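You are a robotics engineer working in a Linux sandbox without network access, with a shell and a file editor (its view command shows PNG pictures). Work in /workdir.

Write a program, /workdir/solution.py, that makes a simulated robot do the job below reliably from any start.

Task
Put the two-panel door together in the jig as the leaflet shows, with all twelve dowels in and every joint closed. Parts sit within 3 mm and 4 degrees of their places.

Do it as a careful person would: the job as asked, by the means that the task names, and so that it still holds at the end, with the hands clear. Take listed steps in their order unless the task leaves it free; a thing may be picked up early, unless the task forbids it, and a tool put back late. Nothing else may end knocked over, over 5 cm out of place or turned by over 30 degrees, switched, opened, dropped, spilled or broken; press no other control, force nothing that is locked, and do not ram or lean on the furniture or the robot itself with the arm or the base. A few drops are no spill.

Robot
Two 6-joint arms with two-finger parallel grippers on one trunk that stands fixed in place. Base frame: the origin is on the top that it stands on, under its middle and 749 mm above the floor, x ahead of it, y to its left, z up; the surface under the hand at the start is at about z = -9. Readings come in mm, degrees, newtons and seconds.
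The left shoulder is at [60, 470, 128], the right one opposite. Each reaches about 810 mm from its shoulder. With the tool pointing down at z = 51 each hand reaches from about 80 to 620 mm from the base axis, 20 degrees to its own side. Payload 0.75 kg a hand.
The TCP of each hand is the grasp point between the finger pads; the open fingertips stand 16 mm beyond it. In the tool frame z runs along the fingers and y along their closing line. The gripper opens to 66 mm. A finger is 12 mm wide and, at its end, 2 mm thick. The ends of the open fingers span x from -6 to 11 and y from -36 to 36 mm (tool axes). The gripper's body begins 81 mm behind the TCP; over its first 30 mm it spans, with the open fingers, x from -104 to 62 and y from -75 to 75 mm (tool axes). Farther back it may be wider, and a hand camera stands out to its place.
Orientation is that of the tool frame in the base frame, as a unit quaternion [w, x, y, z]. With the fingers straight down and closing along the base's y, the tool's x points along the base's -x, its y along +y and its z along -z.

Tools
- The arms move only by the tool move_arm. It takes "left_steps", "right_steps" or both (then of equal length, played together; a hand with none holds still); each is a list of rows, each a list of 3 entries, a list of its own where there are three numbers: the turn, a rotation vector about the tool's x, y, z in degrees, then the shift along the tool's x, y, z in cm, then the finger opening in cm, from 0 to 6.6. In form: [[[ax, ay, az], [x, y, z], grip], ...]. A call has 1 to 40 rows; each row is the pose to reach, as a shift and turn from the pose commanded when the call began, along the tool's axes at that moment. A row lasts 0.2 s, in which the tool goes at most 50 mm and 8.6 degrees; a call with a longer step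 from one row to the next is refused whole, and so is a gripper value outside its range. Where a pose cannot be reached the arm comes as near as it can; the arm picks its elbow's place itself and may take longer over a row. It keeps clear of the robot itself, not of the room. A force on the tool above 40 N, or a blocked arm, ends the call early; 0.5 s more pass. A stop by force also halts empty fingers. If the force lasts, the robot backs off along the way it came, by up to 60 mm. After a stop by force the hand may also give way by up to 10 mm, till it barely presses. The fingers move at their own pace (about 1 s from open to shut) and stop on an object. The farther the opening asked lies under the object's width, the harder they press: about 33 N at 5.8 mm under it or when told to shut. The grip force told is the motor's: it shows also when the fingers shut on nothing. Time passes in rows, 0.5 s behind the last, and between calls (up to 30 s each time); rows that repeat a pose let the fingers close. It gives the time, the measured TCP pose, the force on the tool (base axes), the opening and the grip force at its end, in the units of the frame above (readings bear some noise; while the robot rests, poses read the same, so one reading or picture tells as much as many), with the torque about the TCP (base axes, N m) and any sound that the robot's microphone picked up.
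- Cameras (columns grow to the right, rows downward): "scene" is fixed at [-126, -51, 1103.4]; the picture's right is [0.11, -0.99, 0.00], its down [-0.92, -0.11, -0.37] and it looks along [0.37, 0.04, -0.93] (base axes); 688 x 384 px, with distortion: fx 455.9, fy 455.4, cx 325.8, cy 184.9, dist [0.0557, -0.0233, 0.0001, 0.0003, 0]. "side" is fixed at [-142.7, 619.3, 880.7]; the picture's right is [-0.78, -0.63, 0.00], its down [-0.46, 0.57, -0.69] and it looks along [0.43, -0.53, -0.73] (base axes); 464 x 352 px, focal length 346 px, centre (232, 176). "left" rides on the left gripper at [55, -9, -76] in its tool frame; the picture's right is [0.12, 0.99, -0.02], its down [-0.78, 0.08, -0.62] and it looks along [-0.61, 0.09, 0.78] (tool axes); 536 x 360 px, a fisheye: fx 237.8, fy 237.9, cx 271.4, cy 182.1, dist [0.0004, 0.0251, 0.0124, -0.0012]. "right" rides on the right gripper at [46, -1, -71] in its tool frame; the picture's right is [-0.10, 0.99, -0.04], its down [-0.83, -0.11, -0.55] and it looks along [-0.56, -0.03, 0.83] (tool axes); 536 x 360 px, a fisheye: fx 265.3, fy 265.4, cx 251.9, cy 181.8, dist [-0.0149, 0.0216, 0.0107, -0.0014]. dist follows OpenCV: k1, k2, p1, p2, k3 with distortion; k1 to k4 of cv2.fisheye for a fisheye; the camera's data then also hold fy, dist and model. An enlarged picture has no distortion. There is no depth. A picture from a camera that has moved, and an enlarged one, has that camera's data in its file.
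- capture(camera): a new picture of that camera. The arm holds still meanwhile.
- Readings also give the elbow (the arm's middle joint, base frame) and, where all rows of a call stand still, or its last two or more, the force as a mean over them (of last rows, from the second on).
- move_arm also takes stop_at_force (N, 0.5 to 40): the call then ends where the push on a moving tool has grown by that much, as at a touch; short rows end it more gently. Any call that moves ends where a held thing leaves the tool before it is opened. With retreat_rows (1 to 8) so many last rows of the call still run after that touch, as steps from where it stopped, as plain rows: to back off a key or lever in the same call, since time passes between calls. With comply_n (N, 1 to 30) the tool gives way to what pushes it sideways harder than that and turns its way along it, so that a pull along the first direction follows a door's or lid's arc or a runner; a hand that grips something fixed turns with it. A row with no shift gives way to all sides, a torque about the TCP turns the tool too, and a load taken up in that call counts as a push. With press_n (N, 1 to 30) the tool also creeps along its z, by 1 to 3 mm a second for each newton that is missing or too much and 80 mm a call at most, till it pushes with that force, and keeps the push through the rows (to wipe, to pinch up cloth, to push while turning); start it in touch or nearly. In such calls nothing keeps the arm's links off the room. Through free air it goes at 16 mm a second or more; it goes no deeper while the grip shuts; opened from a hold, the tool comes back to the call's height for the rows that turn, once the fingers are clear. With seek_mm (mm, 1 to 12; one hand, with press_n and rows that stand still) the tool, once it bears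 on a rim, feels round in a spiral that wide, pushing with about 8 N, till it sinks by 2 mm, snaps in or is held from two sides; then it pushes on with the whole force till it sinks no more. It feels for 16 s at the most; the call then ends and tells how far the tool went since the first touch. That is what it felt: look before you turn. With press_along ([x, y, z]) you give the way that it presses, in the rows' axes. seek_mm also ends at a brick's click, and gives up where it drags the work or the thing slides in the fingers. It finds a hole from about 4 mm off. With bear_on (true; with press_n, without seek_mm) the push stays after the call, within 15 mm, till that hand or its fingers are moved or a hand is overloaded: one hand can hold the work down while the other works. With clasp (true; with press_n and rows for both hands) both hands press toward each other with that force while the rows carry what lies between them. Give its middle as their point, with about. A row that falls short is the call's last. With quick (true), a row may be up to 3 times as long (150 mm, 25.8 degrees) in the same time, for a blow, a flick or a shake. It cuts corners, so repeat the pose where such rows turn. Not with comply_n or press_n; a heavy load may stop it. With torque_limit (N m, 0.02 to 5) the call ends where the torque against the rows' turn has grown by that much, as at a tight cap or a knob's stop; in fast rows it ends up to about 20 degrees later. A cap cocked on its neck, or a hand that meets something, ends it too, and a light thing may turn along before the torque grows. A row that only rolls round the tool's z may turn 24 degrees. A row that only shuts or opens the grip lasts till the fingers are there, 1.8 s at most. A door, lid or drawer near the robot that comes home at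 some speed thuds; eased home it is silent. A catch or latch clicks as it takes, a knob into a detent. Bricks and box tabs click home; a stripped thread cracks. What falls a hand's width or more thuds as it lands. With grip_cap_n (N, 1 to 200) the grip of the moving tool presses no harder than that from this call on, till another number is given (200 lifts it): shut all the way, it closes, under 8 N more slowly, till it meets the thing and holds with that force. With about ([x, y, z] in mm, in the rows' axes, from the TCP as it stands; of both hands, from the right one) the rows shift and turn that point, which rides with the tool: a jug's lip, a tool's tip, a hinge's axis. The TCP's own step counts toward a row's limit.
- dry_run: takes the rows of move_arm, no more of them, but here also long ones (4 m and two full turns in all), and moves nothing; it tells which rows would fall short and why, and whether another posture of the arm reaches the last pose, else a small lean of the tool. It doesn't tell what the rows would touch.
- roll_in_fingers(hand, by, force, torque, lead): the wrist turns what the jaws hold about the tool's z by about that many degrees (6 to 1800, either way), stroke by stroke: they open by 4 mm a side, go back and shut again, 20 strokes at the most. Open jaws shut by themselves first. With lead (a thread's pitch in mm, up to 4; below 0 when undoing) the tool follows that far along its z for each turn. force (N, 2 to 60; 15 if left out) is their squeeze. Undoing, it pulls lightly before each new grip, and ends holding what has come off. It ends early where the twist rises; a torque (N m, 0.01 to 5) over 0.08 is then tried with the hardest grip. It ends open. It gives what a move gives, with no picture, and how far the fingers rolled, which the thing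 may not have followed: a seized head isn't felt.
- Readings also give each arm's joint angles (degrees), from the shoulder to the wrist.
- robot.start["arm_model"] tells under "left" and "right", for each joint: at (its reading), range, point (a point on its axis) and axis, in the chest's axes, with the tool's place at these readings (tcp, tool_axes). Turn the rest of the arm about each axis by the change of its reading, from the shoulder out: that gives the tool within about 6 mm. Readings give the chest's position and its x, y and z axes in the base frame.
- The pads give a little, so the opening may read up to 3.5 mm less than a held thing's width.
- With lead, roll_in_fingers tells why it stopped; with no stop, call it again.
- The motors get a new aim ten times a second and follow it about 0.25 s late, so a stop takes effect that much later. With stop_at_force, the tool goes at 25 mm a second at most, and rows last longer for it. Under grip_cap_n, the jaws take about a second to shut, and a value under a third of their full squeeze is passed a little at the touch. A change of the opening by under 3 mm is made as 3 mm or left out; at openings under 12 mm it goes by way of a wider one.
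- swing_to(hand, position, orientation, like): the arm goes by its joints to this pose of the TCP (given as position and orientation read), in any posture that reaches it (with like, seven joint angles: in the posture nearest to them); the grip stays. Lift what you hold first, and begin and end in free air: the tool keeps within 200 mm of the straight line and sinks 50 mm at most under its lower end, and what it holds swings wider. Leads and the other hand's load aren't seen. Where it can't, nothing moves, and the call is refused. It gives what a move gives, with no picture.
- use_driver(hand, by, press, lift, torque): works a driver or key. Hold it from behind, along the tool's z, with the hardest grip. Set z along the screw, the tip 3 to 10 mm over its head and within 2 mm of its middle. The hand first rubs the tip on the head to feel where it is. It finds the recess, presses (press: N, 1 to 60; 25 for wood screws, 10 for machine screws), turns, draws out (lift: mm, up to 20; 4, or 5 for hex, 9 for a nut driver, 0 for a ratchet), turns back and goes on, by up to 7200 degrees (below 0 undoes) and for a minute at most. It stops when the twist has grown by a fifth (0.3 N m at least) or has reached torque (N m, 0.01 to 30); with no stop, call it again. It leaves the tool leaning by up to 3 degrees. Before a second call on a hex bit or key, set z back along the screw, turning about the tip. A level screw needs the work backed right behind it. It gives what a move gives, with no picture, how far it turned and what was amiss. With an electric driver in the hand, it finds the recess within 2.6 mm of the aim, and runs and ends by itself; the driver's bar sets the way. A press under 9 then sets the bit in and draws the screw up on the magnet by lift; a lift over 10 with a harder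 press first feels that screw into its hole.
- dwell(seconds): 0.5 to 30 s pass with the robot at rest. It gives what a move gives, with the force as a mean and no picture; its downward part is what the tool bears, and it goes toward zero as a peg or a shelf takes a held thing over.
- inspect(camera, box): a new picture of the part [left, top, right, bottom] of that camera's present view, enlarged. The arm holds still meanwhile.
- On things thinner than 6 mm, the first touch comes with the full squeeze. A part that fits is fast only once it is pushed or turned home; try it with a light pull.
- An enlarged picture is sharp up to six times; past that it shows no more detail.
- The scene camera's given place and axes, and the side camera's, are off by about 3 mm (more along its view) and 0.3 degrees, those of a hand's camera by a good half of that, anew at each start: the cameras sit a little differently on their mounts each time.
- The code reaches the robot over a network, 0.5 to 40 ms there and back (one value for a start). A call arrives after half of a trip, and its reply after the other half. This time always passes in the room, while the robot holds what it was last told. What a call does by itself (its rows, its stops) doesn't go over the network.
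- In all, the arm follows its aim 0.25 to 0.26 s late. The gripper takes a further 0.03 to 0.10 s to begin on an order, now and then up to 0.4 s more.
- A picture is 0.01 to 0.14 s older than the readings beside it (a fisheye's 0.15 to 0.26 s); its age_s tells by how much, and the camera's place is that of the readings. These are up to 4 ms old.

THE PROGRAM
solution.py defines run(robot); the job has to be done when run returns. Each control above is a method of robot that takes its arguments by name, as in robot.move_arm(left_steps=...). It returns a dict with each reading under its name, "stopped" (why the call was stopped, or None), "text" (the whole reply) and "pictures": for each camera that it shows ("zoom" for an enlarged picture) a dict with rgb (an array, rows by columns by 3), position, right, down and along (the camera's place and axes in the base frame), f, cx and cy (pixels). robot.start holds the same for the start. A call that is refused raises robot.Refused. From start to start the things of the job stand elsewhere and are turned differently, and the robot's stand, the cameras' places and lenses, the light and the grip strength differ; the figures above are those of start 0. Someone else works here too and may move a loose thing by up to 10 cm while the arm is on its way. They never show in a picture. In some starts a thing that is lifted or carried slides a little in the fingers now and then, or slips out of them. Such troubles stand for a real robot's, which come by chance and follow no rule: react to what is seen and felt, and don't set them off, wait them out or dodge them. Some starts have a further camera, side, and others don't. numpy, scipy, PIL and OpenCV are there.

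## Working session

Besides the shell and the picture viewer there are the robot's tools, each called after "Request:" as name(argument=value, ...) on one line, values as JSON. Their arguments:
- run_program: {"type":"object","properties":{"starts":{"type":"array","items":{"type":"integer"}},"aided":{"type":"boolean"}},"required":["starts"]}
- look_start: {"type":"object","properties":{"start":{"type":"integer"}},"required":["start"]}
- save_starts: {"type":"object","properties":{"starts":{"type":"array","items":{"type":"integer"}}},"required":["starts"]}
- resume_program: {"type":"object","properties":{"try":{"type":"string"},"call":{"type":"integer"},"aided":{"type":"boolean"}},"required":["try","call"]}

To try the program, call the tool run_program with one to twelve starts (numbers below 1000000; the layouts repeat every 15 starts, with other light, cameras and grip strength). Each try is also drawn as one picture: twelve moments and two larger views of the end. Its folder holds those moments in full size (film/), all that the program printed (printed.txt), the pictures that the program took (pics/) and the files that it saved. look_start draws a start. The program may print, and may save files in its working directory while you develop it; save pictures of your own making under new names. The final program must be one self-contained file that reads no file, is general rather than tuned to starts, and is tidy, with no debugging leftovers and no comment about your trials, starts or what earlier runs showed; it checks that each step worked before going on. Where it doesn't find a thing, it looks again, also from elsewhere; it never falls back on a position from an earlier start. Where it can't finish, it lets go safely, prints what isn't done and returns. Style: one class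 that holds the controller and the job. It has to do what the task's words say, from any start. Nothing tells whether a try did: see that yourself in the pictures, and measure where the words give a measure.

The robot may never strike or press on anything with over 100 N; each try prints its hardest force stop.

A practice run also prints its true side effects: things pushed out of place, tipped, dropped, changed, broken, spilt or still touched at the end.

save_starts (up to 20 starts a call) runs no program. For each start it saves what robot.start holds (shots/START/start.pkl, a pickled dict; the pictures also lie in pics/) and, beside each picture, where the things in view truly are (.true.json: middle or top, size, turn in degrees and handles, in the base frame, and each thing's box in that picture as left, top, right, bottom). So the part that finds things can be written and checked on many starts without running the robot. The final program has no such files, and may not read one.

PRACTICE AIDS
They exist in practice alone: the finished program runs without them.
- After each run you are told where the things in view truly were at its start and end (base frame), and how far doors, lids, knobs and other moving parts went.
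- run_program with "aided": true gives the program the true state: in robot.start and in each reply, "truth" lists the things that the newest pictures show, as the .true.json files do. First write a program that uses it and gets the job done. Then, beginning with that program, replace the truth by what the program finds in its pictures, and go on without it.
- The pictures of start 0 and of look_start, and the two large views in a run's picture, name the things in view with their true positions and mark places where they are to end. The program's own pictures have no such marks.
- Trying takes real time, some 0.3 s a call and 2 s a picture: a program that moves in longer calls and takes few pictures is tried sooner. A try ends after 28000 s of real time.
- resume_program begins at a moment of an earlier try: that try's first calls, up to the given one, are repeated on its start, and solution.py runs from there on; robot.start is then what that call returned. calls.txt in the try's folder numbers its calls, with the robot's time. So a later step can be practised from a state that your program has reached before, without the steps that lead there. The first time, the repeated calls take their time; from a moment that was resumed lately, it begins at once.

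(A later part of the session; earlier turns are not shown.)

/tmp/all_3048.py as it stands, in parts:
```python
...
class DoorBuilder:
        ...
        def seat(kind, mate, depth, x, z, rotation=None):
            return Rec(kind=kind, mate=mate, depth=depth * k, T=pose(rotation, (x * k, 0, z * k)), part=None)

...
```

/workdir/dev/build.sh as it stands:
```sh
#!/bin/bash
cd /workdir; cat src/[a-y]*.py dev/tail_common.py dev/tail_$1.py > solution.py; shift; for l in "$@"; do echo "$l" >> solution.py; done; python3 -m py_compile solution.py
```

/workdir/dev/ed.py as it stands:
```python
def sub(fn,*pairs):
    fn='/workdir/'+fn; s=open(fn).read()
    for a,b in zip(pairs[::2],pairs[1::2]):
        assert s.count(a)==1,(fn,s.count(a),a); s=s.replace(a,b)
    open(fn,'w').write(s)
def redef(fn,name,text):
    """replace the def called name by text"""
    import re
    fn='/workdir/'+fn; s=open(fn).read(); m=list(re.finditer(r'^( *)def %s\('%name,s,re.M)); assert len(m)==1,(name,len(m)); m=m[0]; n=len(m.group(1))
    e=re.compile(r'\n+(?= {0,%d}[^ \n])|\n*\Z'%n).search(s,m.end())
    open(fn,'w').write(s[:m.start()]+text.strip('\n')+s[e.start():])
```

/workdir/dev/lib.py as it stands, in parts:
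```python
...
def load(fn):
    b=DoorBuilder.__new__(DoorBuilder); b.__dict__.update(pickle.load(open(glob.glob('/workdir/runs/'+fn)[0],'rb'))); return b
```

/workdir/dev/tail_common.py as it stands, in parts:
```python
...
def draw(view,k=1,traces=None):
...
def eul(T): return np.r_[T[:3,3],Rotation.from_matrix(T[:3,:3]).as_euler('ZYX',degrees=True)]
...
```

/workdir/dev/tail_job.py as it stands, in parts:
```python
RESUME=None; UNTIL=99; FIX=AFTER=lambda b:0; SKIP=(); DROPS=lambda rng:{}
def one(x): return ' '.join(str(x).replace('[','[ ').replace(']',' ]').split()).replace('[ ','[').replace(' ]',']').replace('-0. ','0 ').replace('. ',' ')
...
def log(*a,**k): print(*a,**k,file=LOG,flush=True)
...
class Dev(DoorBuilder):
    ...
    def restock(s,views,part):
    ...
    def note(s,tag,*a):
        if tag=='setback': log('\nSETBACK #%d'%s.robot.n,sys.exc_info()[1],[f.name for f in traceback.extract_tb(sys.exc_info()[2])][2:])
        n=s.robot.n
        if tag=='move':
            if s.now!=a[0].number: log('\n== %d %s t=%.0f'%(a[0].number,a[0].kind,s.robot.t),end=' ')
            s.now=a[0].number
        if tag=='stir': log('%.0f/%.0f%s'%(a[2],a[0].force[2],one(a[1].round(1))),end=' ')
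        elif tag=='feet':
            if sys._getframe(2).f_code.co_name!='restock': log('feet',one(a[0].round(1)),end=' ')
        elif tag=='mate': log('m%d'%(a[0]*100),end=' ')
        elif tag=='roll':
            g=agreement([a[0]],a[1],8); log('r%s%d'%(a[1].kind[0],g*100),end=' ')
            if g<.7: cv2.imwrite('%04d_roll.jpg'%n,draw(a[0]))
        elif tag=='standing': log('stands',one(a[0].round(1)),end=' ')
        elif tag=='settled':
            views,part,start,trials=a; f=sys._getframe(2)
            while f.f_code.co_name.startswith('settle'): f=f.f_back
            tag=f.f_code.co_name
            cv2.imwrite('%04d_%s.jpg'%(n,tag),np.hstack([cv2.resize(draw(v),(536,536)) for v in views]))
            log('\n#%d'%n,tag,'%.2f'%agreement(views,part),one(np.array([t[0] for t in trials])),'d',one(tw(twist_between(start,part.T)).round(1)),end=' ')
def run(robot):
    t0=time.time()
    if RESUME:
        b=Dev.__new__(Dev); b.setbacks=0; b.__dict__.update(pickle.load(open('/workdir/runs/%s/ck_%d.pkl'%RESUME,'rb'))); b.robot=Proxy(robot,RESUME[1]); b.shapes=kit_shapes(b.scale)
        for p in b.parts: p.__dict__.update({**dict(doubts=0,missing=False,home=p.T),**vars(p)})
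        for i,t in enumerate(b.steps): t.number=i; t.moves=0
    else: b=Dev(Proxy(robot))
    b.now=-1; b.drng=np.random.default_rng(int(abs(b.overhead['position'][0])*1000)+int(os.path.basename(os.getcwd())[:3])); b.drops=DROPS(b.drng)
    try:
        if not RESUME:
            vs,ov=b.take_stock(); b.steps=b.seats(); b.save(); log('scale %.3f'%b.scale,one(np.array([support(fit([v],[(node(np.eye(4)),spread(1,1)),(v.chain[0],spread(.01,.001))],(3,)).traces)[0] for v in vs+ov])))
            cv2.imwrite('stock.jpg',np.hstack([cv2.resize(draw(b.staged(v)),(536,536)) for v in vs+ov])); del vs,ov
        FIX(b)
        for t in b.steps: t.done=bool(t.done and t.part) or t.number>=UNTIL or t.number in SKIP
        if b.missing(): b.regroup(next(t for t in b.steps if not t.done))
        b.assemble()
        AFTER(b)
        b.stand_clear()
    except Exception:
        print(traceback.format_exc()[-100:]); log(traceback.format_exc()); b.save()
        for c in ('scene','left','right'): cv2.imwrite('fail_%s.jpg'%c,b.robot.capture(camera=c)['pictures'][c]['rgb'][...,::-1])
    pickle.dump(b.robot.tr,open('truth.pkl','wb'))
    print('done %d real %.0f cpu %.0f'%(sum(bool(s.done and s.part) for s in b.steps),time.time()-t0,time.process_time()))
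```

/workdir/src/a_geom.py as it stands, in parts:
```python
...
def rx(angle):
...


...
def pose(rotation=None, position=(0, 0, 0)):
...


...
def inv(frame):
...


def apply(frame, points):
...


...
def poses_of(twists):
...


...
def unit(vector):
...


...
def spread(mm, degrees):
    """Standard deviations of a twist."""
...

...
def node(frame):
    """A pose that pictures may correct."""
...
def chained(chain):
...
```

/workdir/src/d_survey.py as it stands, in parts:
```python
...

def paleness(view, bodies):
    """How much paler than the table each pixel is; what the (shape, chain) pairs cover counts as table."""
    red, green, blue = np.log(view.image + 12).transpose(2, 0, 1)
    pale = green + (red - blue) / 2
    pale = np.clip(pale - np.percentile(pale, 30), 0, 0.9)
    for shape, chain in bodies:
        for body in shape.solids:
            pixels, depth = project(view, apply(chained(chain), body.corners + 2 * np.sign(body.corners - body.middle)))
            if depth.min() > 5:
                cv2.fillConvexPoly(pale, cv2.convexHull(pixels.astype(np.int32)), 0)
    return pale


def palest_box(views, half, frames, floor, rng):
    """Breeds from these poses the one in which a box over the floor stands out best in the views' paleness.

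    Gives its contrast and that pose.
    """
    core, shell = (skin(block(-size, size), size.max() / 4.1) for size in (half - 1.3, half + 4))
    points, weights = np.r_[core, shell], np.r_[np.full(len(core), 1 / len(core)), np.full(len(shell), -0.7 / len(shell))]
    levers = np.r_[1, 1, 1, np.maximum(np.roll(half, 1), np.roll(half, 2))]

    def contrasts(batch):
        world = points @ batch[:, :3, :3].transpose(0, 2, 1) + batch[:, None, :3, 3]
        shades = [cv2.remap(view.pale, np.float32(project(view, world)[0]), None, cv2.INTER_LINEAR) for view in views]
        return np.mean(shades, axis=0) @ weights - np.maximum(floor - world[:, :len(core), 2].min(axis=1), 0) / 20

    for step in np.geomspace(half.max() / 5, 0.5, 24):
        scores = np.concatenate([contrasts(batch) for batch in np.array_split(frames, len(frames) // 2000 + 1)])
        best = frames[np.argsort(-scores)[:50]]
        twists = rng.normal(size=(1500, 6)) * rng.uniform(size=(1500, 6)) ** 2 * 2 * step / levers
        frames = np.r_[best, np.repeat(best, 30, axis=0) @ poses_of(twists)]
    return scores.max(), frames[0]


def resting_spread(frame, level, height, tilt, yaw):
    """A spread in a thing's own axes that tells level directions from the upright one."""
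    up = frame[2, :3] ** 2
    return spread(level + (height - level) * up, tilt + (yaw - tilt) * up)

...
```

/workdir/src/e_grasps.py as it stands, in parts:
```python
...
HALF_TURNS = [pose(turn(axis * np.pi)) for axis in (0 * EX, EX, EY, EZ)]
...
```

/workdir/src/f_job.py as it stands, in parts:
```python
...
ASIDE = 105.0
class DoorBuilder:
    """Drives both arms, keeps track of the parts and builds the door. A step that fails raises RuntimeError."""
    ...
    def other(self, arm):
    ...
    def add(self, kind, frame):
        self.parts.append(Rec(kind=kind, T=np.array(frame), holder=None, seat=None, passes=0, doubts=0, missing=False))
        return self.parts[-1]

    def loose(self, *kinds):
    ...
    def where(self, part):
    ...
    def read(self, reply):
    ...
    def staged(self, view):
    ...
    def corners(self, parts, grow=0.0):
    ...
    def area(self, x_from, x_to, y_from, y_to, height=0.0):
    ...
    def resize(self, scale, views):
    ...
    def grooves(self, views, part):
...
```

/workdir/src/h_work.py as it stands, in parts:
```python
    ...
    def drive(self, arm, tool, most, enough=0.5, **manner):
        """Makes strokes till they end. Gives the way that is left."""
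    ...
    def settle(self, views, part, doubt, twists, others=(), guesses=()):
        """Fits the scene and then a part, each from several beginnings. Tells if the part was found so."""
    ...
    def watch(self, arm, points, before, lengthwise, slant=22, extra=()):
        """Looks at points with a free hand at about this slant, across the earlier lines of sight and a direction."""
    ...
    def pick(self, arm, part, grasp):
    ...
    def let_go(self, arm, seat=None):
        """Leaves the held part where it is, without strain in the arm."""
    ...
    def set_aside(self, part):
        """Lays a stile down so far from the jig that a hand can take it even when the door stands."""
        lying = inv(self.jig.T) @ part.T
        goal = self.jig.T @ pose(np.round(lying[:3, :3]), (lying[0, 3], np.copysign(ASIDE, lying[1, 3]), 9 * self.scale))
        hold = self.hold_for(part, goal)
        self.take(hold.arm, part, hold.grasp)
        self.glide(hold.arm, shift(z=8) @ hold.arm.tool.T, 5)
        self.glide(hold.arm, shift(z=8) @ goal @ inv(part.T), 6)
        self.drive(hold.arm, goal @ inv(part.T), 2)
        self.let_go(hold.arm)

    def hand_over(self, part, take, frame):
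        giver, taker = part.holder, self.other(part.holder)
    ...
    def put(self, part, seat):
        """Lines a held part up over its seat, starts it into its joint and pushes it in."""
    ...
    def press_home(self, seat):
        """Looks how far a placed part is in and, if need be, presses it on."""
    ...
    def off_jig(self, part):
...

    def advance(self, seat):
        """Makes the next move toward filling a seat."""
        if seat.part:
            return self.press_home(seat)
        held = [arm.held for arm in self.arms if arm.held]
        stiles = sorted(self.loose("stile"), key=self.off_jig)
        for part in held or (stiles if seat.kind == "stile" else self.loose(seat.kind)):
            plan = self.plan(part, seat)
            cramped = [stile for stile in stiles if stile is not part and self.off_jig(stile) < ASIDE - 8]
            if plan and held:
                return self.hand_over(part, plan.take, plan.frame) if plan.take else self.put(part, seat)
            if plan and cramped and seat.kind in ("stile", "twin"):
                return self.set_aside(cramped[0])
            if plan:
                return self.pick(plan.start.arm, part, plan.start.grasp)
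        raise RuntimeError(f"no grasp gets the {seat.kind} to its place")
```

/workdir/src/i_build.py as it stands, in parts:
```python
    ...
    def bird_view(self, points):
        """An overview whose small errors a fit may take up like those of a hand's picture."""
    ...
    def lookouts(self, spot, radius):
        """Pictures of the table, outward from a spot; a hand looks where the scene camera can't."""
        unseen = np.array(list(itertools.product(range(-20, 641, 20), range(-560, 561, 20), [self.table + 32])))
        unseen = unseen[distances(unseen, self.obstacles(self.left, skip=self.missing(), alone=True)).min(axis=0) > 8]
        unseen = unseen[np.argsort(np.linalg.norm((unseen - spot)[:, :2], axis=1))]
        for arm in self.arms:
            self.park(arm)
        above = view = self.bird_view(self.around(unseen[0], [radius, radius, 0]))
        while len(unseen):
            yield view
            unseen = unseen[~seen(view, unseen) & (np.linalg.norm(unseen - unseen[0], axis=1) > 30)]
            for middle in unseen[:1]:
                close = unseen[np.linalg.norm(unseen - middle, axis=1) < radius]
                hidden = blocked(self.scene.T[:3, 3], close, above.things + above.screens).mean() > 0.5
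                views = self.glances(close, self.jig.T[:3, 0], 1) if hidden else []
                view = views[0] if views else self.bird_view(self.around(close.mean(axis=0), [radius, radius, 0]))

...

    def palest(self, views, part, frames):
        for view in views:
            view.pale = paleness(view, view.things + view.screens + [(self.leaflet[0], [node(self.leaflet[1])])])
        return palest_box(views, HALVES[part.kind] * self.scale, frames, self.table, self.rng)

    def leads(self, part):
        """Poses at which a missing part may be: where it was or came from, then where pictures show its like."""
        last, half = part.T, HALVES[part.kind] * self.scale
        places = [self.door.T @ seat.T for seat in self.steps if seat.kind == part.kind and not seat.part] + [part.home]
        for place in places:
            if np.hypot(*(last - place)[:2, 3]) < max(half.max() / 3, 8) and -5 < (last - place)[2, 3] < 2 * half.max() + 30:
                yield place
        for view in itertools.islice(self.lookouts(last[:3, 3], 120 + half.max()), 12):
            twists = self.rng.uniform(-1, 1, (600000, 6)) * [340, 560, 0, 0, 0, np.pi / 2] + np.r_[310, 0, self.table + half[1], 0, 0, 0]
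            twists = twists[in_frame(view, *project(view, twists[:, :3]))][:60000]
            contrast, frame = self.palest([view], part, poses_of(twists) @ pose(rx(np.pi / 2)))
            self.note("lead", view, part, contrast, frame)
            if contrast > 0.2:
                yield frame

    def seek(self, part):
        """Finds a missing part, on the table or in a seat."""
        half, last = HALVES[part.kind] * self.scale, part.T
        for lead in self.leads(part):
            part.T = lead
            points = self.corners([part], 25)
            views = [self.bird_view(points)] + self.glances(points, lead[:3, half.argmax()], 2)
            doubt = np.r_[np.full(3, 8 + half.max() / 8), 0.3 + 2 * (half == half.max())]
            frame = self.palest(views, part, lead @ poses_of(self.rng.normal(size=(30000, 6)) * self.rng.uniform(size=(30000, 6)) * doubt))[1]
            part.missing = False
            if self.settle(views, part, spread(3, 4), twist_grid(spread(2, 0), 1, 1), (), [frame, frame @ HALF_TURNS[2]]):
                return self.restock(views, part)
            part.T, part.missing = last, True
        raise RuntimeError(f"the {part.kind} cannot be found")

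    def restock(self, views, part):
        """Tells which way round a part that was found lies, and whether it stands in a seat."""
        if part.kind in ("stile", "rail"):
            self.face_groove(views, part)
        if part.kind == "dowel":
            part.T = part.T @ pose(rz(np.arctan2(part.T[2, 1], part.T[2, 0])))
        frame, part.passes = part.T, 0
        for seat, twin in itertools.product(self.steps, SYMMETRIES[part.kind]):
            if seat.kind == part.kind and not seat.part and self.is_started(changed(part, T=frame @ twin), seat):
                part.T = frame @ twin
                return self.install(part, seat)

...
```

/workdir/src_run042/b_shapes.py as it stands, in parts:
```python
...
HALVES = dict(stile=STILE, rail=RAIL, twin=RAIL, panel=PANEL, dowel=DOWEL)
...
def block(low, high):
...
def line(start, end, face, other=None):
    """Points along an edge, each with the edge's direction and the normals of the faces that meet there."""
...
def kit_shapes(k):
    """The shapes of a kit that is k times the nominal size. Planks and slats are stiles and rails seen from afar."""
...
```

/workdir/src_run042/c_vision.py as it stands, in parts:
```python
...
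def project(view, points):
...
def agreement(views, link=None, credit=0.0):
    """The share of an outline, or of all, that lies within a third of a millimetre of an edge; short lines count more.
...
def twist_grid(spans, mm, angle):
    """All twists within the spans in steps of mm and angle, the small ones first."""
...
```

View /tmp/m.jpg

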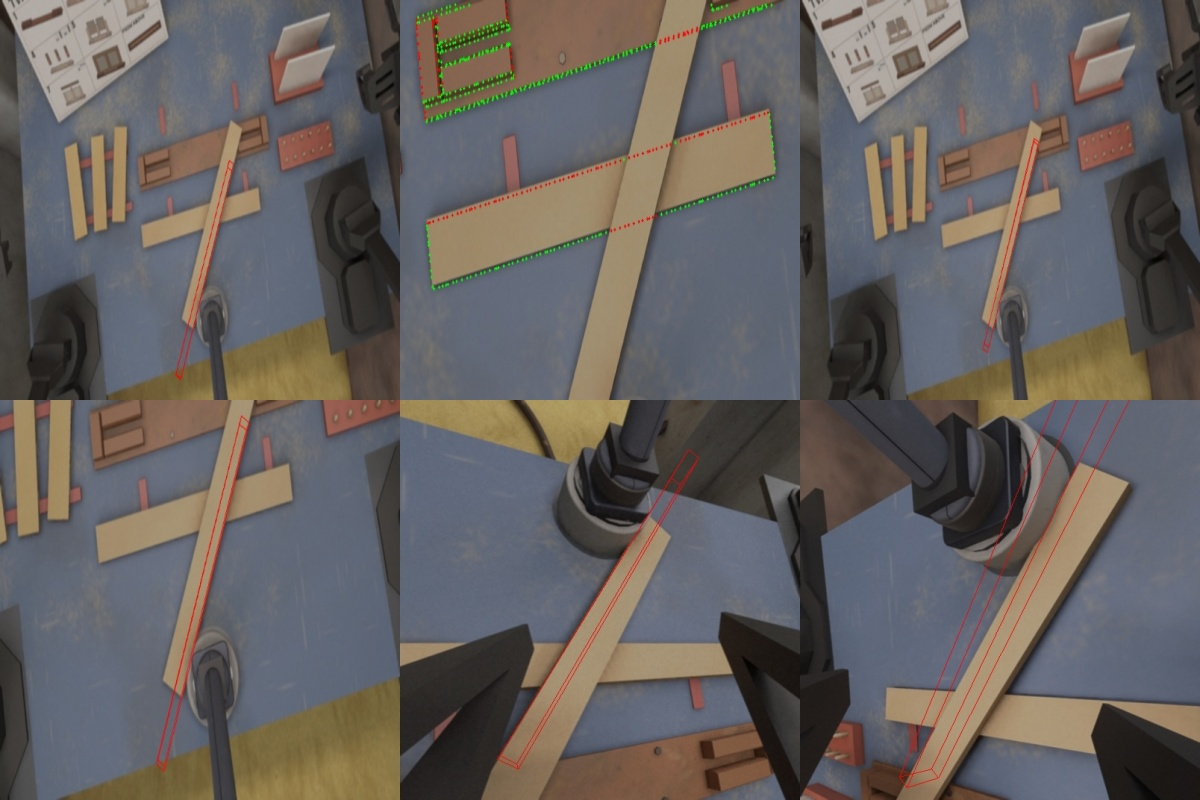

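```bash
cd /workdir; cat > /tmp/e.py <<'E'
exec(open('/workdir/dev/ed.py').read())
redef('src/d_survey.py','paleness','''
def footprint(view, corners):
    """The pixels that a convex solid covers."""
    mask = np.zeros(view.image.shape[:2], np.uint8)
    pixels, depth = project(view, np.linspace(corners[:, None], corners[None], 40).reshape(-1, 3))
    if depth.max() > 5:
        cv2.fillConvexPoly(mask, cv2.convexHull(pixels[depth > 5].astype(np.int32)), 1)
    return mask > 0


def paleness(view, table, bodies):
    """For each pixel: below 0 on the bare table, about 0 on the known (shape, chain) pairs, up to 1 on bare wood."""
    red, green, blue = np.log(view.image + 12).transpose(2, 0, 1)
    pale, on_table = green + (red - blue) / 2, footprint(view, table)
    masks = [np.any([footprint(view, apply(chained(chain), body.corners + 2 * np.sign(body.corners - body.middle)))
                     for body in shape.solids], axis=0) for shape, chain in bodies]
    known = np.any(masks, axis=0) | ~on_table
    expected = np.full(pale.shape, 0.3 + (0 if known.all() else np.percentile(pale[~known], 40)), np.float32)
    for mask in filter(np.any, masks):
        expected[mask] = np.maximum(expected[mask], np.percentile(pale[mask], 70) + 0.1)
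    return np.clip((pale - expected) / np.where(known, 0.3, 0.45), np.where(known, 0, -0.6), on_table).astype(np.float32)
''')
redef('src/d_survey.py','palest_box','''
def palest_box(views, half, frames, floor, rng):
    """Breeds from these poses the one in which a box over the floor covers most of the views' paleness.

    Gives how much it covers, as a share of its largest face, and that pose.
    """
    faces = np.searchsorted(np.cumsum(1 / half) / (1 / half).sum(), np.arange(240) / 240)
    points = 2 * (np.arange(240)[:, None] * [0.81917, 0.67104, 0.5497] % 1) - 1
    points = np.where(np.eye(3)[faces], np.sign(points), points) * half
    levers = np.r_[1, 1, 1, np.maximum(np.roll(half, 1), np.roll(half, 2))]

    def covered(batch):
        world, total = points @ batch[:, :3, :3].transpose(0, 2, 1) + batch[:, None, :3, 3], 0.0
        for view in views:
            facing = np.abs(np.einsum("nij,ni->nj", batch[:, :3, :3], unit(batch[:, :3, 3] - chained(view.chain)[:3, 3])))
            shades = cv2.remap(view.pale, np.float32(project(view, world)[0]), None, cv2.INTER_LINEAR)
            total += (shades * facing[:, faces]).mean(axis=1) * (half.min() / half).sum() / len(views)
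        return total - np.maximum(floor - world[..., 2].min(axis=1), 0) / 20

    for step in np.geomspace(half.max() / 5, 0.5, 24):
        scores = np.concatenate([covered(batch) for batch in np.array_split(frames, len(frames) // 1100 + 1)])
        best = frames[np.argsort(-scores)[:40]]
        twists = rng.normal(size=(1000, 6)) * rng.uniform(size=(1000, 6)) ** 2 * 2 * step / levers
        frames = np.r_[best, np.repeat(best, 25, axis=0) @ poses_of(twists)]
    return scores.max(), frames[0]
''')
sub('src/i_build.py','''paleness(view, view.things + view.screens + [(self.leaflet[0], [node(self.leaflet[1])])])''','''paleness(view, self.area(-50, 650, -570, 570), view.things + view.screens + [leaflet])''',
'''    def palest(self, views, part, frames):
''','''    def palest(self, views, part, frames):
        leaflet = (self.leaflet[0], [node(self.leaflet[1])])
''','[:60000]','[:40000]','size=(30000, 6)) * self.rng.uniform(size=(30000, 6))','size=(10000, 6)) * self.rng.uniform(size=(10000, 6))')
E
python3 /tmp/e.py; cat > dev/pale.py <<'E'
exec(open('/workdir/dev/lib.py').read()); exec(open('/workdir/dev/raw.py').read())
def boxdraw(im,view,frame,half):
    c=project(view,apply(frame,block(-half,half).corners))[0]
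    for i,j in itertools.combinations(range(8),2):
        if bin(i^j).count('1')==1: cv2.line(im,tuple(c[i].astype(int)),tuple(c[j].astype(int)),(0,0,255),1)
    return im
def pale(fn):
    st,views,part,out=pickle.load(open('/workdir/runs/'+fn,'rb')); b=DoorBuilder.__new__(DoorBuilder); b.__dict__.update(st); b.shapes=kit_shapes(b.scale); b.note=lambda *a:0
    for v in views: v.image=np.float32(v.image); b.staged(v)
    return b,views,part,out
def sheet(t,S=400,N=4):
    t=[cv2.resize(i,(S,S),interpolation=cv2.INTER_AREA) for i in t]; t+=[0*t[0]]*(-len(t)%N); cv2.imwrite('/tmp/m.jpg',np.vstack([np.hstack(t[i:i+N]) for i in range(0,len(t),N)]))
def grey(v): return np.dstack([np.uint8(v.pale*150+100)]*3)
E
cat > /tmp/t.py <<'E'
exec(open('/workdir/dev/pale.py').read())
t=[]
b,views,part,out=pale('043_start119/pale_69.pkl'); half=HALVES[part.kind]*b.scale
b.lookouts=lambda *a:iter(views); t0=time.time()
for lead in b.leads(part): print(eul(lead),time.time()-t0); t.append(boxdraw(grey(views[0]),views[0],lead,half))
b,views,part,out=pale('043_start119/pale_76.pkl')
b.leads=lambda p:[lead]; b.bird_view=lambda p:views[0]; b.glances=lambda *a:views[1:]
def pl(*a): r=DoorBuilder.palest(b,*a); print(r[0],eul(r[1])); t.extend(boxdraw(grey(v),v,r[1],half) for v in views); return r
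b.palest=pl
try: b.seek(part)
except RuntimeError as e: print(e)
print(eul(part.T),agreement(views,part),b.grooves(views,part),time.time()-t0); t+=[draw(v) for v in views]; sheet(t,350)
E
OMP_NUM_THREADS=1 python3 /tmp/t.py
```

```text
[174.29 -43.73   6.82 -37.57   0.07  84.05] 0.694411039352417
0.33864663890937863 [166.22 -39.69  21.51 -37.7   -3.52 105.2 ]
[169.03 -39.63  14.54 -37.42  -2.36  91.61] 0.731474551649772 [np.float64(-0.07582919441624704), np.float64(-3.3333333333333334e-09)] 3.7251319885253906
```

View /tmp/m.jpg

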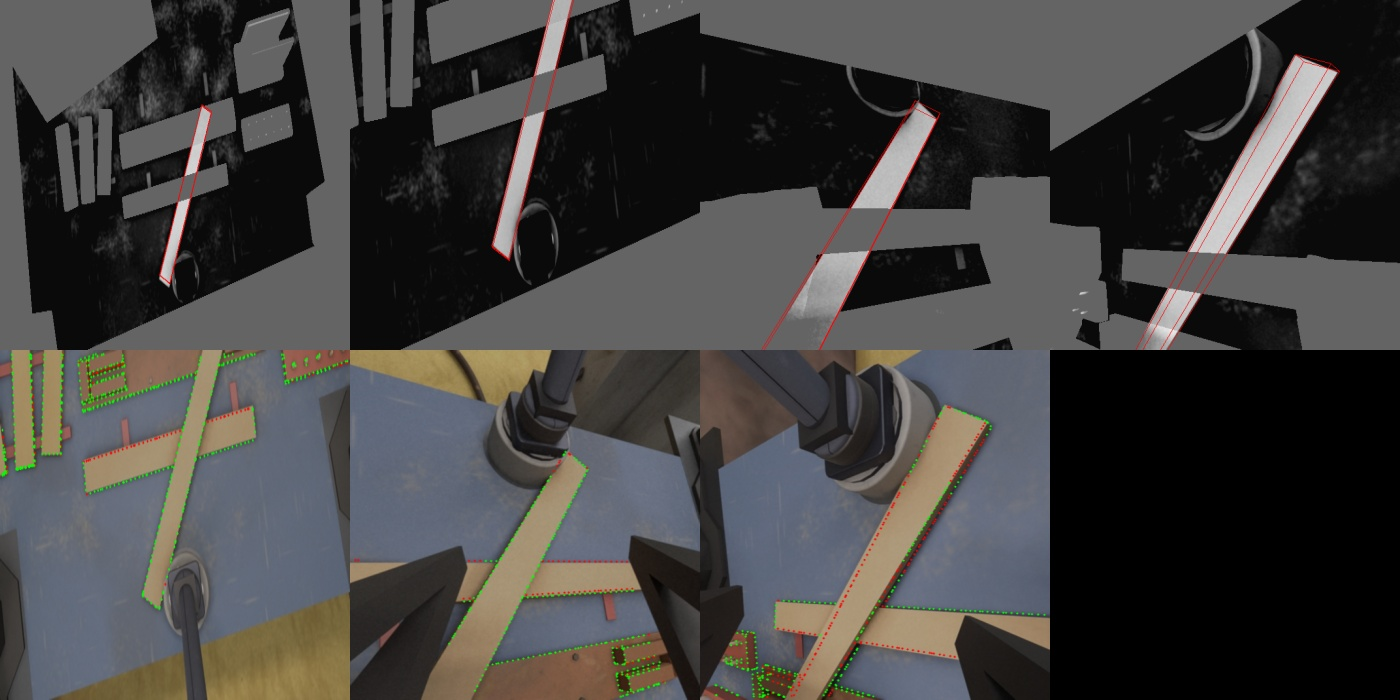

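```bash
cd /workdir; cat > /tmp/e.py <<'E'
exec(open('/workdir/dev/ed.py').read())
redef('src/d_survey.py','paleness','''
def paleness(view, table, bodies):
    """For each pixel: below 0 on the bare table, about 0 on the known (shape, chain) pairs, up to 1 on bare wood."""
    red, green, blue = np.log(view.image + 12).transpose(2, 0, 1)
    pale, warm, on_table = green + (red - blue) / 2, red - blue, footprint(view, table)
    masks = [np.any([footprint(view, apply(chained(chain), body.corners + 2 * np.sign(body.corners - body.middle)))
                     for body in shape.solids], axis=0) for shape, chain in bodies]
    bare = on_table & ~np.any(masks, axis=0)
    if not bare.any():
        return np.zeros_like(pale)
    expected = np.full_like(pale, np.percentile(pale[bare], 40) + 0.3)
    on_bare = np.maximum((pale - expected) / 0.45, (warm - np.percentile(warm[bare], 40) - 0.3) / 0.45)
    for mask in filter(np.any, masks):
        expected[mask] = np.maximum(expected[mask], np.percentile(pale[mask], 70) + 0.1)
    return np.where(bare, on_bare.clip(-0.6, 1), ((pale - expected) / 0.3).clip(0, 1) * on_table)
''')
redef('src/i_build.py','seek','''
    def seek(self, part):
        """Finds a missing part, on the table or in a seat. A lead has to bear two rounds of close looks."""
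        half, last = HALVES[part.kind] * self.scale, part.T
        doubt = np.r_[np.full(3, 8 + half.max() / 8), 0.3 + 2 * (half == half.max())]
        for lead in self.leads(part):
            views, part.T = [], lead
            for final in (False, True):
                points = self.corners([part], 25)
                views += [self.bird_view(points)] + self.glances(points, views, part.T[:3, half.argmax()], 2)
                twists = self.rng.normal(size=(10000, 6)) * self.rng.uniform(size=(10000, 6)) * doubt
                cover, frame = self.palest(views, part, part.T @ poses_of(twists))
                part.missing = False
                found = self.settle(views, part, spread(3, 4), twist_grid(spread(2, 0), 1, 1), (), [frame, frame @ HALF_TURNS[2]])
                if found and final:
                    return self.restock(views, part)
                part.T, part.missing = part.T if found else frame, True
                if not found and cover < 0.15:
                    break
            part.T = last
        raise RuntimeError(f"the {part.kind} cannot be found")
''')
redef('src/i_build.py','glances','''
    def glances(self, points, before, lengthwise, count):
        """Up to so many pictures of points from above, with whichever hands can take them."""
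        near, views = self.left if points.mean(axis=0)[1] > 0 else self.right, []
        for arm in (near, self.other(near), near):
            if len(views) < count:
                views += self.watch(arm, points, [view for view in before + views if view.arm], lengthwise, 40)
        return views
''')
sub('src/i_build.py','self.glances(close, self.jig','self.glances(close, [], self.jig','view.things + view.screens + [leaflet]','self.staged(view).things + view.screens + [leaflet]',
'frame, part.passes = part.T, 0','frame, part.passes, part.strayed = part.T, 0, True','if contrast > 0.2:','if contrast > 0.15:')
sub('src/f_job.py','doubts=0, missing=False))','doubts=0,\n                              missing=False, strayed=False))')
redef('src/h_work.py','advance','''
    def advance(self, seat):
        """Makes the next move toward filling a seat. A part that has strayed is used first, as it may be in the way."""
        if seat.part:
            return self.press_home(seat)
        held = [arm.held for arm in self.arms if arm.held]
        stiles = sorted(self.loose("stile"), key=self.off_jig)
        for part in held or sorted(stiles if seat.kind == "stile" else self.loose(seat.kind), key=lambda part: not part.strayed):
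            plan = self.plan(part, seat)
            cramped = [stile for stile in stiles if stile is not part and self.off_jig(stile) < ASIDE - 8]
            if plan and held:
                return self.hand_over(part, plan.take, plan.frame) if plan.take else self.put(part, seat)
            if plan and cramped and seat.kind in ("stile", "twin") and not part.strayed:
                return self.set_aside(cramped[0])
            if plan:
                return self.pick(plan.start.arm, part, plan.start.grasp)
            if part.kind == "stile" and not held:
                return self.set_aside(part)
        raise RuntimeError(f"no grasp gets the {seat.kind} to its place")
''')
sub('src/h_work.py','''        goal = self.jig.T @ pose(np.round(lying[:3, :3]), (lying[0, 3], np.copysign(ASIDE, lying[1, 3]), 9 * self.scale))
''','''        flat = max((rx(np.pi / 2) @ twin[:3, :3] for twin in HALF_TURNS), key=lambda axes: np.sum(axes * lying[:3, :3]))
        goal = self.jig.T @ pose(flat, (np.clip(lying[0, 3], -50, 50), np.copysign(ASIDE, lying[1, 3]), 9 * self.scale))
''','''        self.drive(hold.arm, goal @ inv(part.T), 2)
        self.let_go(hold.arm)
''','''        self.drive(hold.arm, goal @ inv(part.T), 2)
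        self.let_go(hold.arm)
        part.home = goal
''')
sub('dev/tail_job.py',"            s.now=a[0].number\n","            s.now=a[0].number; assert s.setbacks<=PATIENCE\n","SKIP=();","SKIP=(); PATIENCE=99;")
E
python3 /tmp/e.py; OMP_NUM_THREADS=1 python3 /tmp/t.py; sed -i 's/doubts=0,missing=False,home=p.T/doubts=0,missing=False,strayed=False,home=p.T/' dev/tail_job.py
```

```text
[173.92 -43.99   9.24 -37.32   0.03  77.15] 0.7308144569396973
0.39636045573893036 [168.36 -41.88  17.44 -37.93  -2.34  76.45]
0.39611480078906064 [168.44 -40.85  17.47 -37.5   -2.22  77.75]
[167.4  -40.56  21.46 -37.82  -3.45  87.61] 0.9723525772589469 [np.float64(-0.050878613439222065), np.float64(-3.3333333333333334e-09)] 10.251038312911987
```

View /tmp/m.jpg

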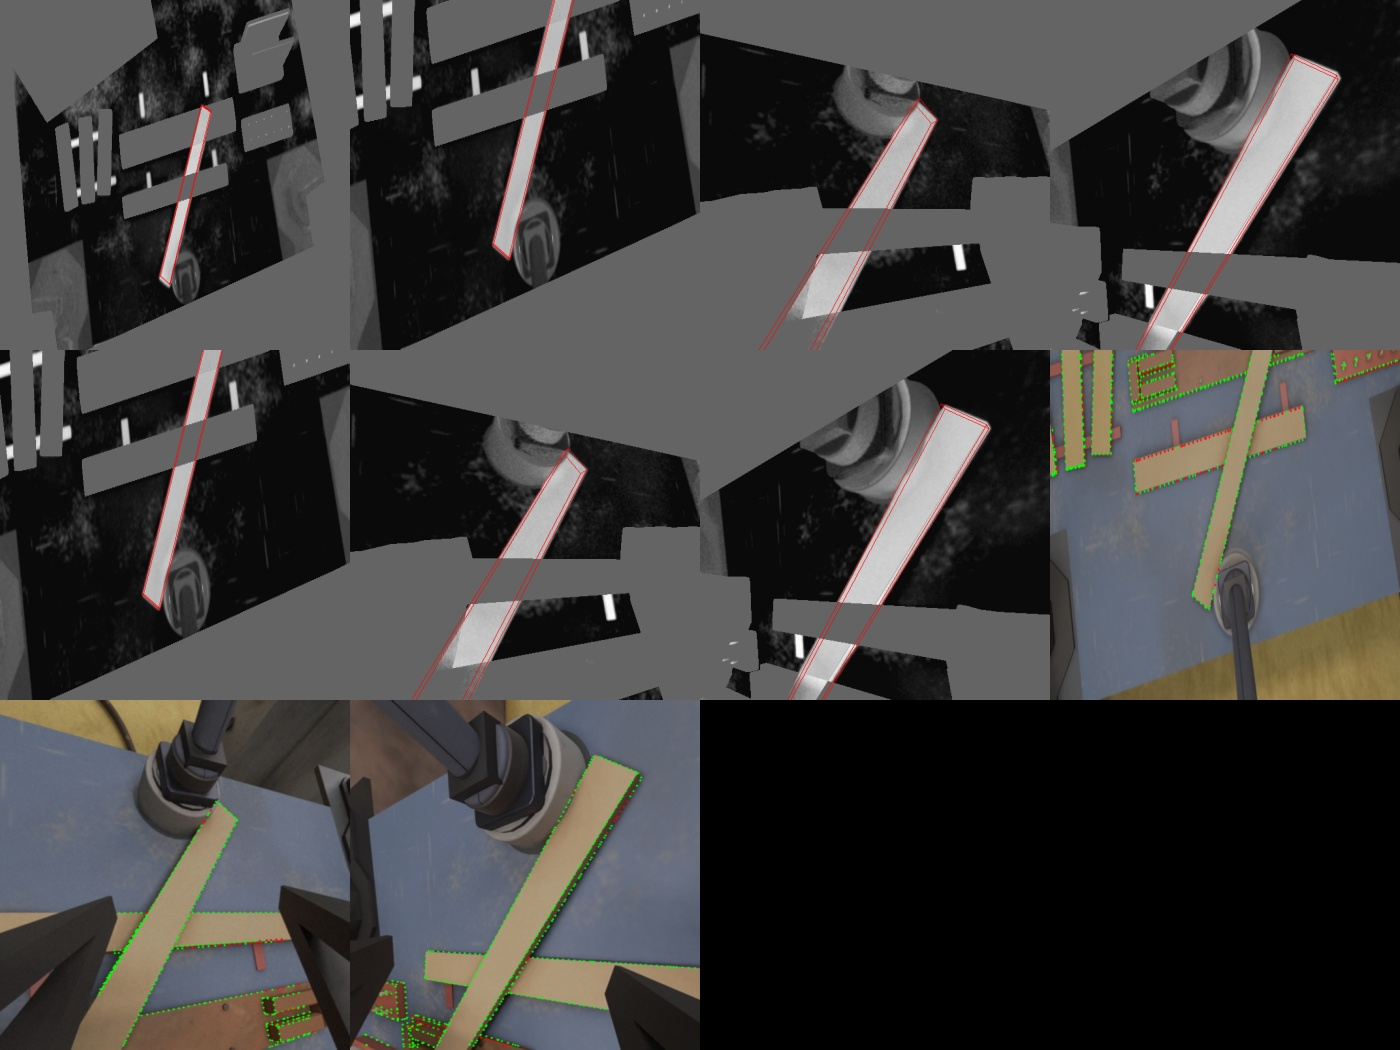

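```bash
cd /workdir; cat > /tmp/e.py <<'E'
exec(open('/workdir/dev/ed.py').read())
sub('src/d_survey.py','(warm - np.percentile(warm[bare], 40) - 0.3) / 0.45)','np.minimum(2 * (warm - np.percentile(warm[bare], 40)) - 0.8, 0.1))')
E
python3 /tmp/e.py; OMP_NUM_THREADS=1 python3 /tmp/t.py; dev/build.sh job UNTIL=11 "SKIP=(3,4,5,6,8,9)" PATIENCE=2 "DROPS=lambda rng:{0:int(rng.uniform()<.5),1:1,2:1,7:1,10:1}"
```

```text
[173.92 -44.05   8.97 -37.33   0.01  77.25] 0.6619250774383545
0.35450582627401056 [168.37 -41.21  17.48 -37.57  -2.62  79.42]
0.35531361759165275 [167.67 -40.64  20.53 -37.69  -3.26  82.54]
[167.39 -40.54  21.45 -37.82  -3.47  87.69] 0.971668078964835 [np.float64(-0.05194678736583216), np.float64(-3.3333333333333334e-09)] 9.393961668014526
```

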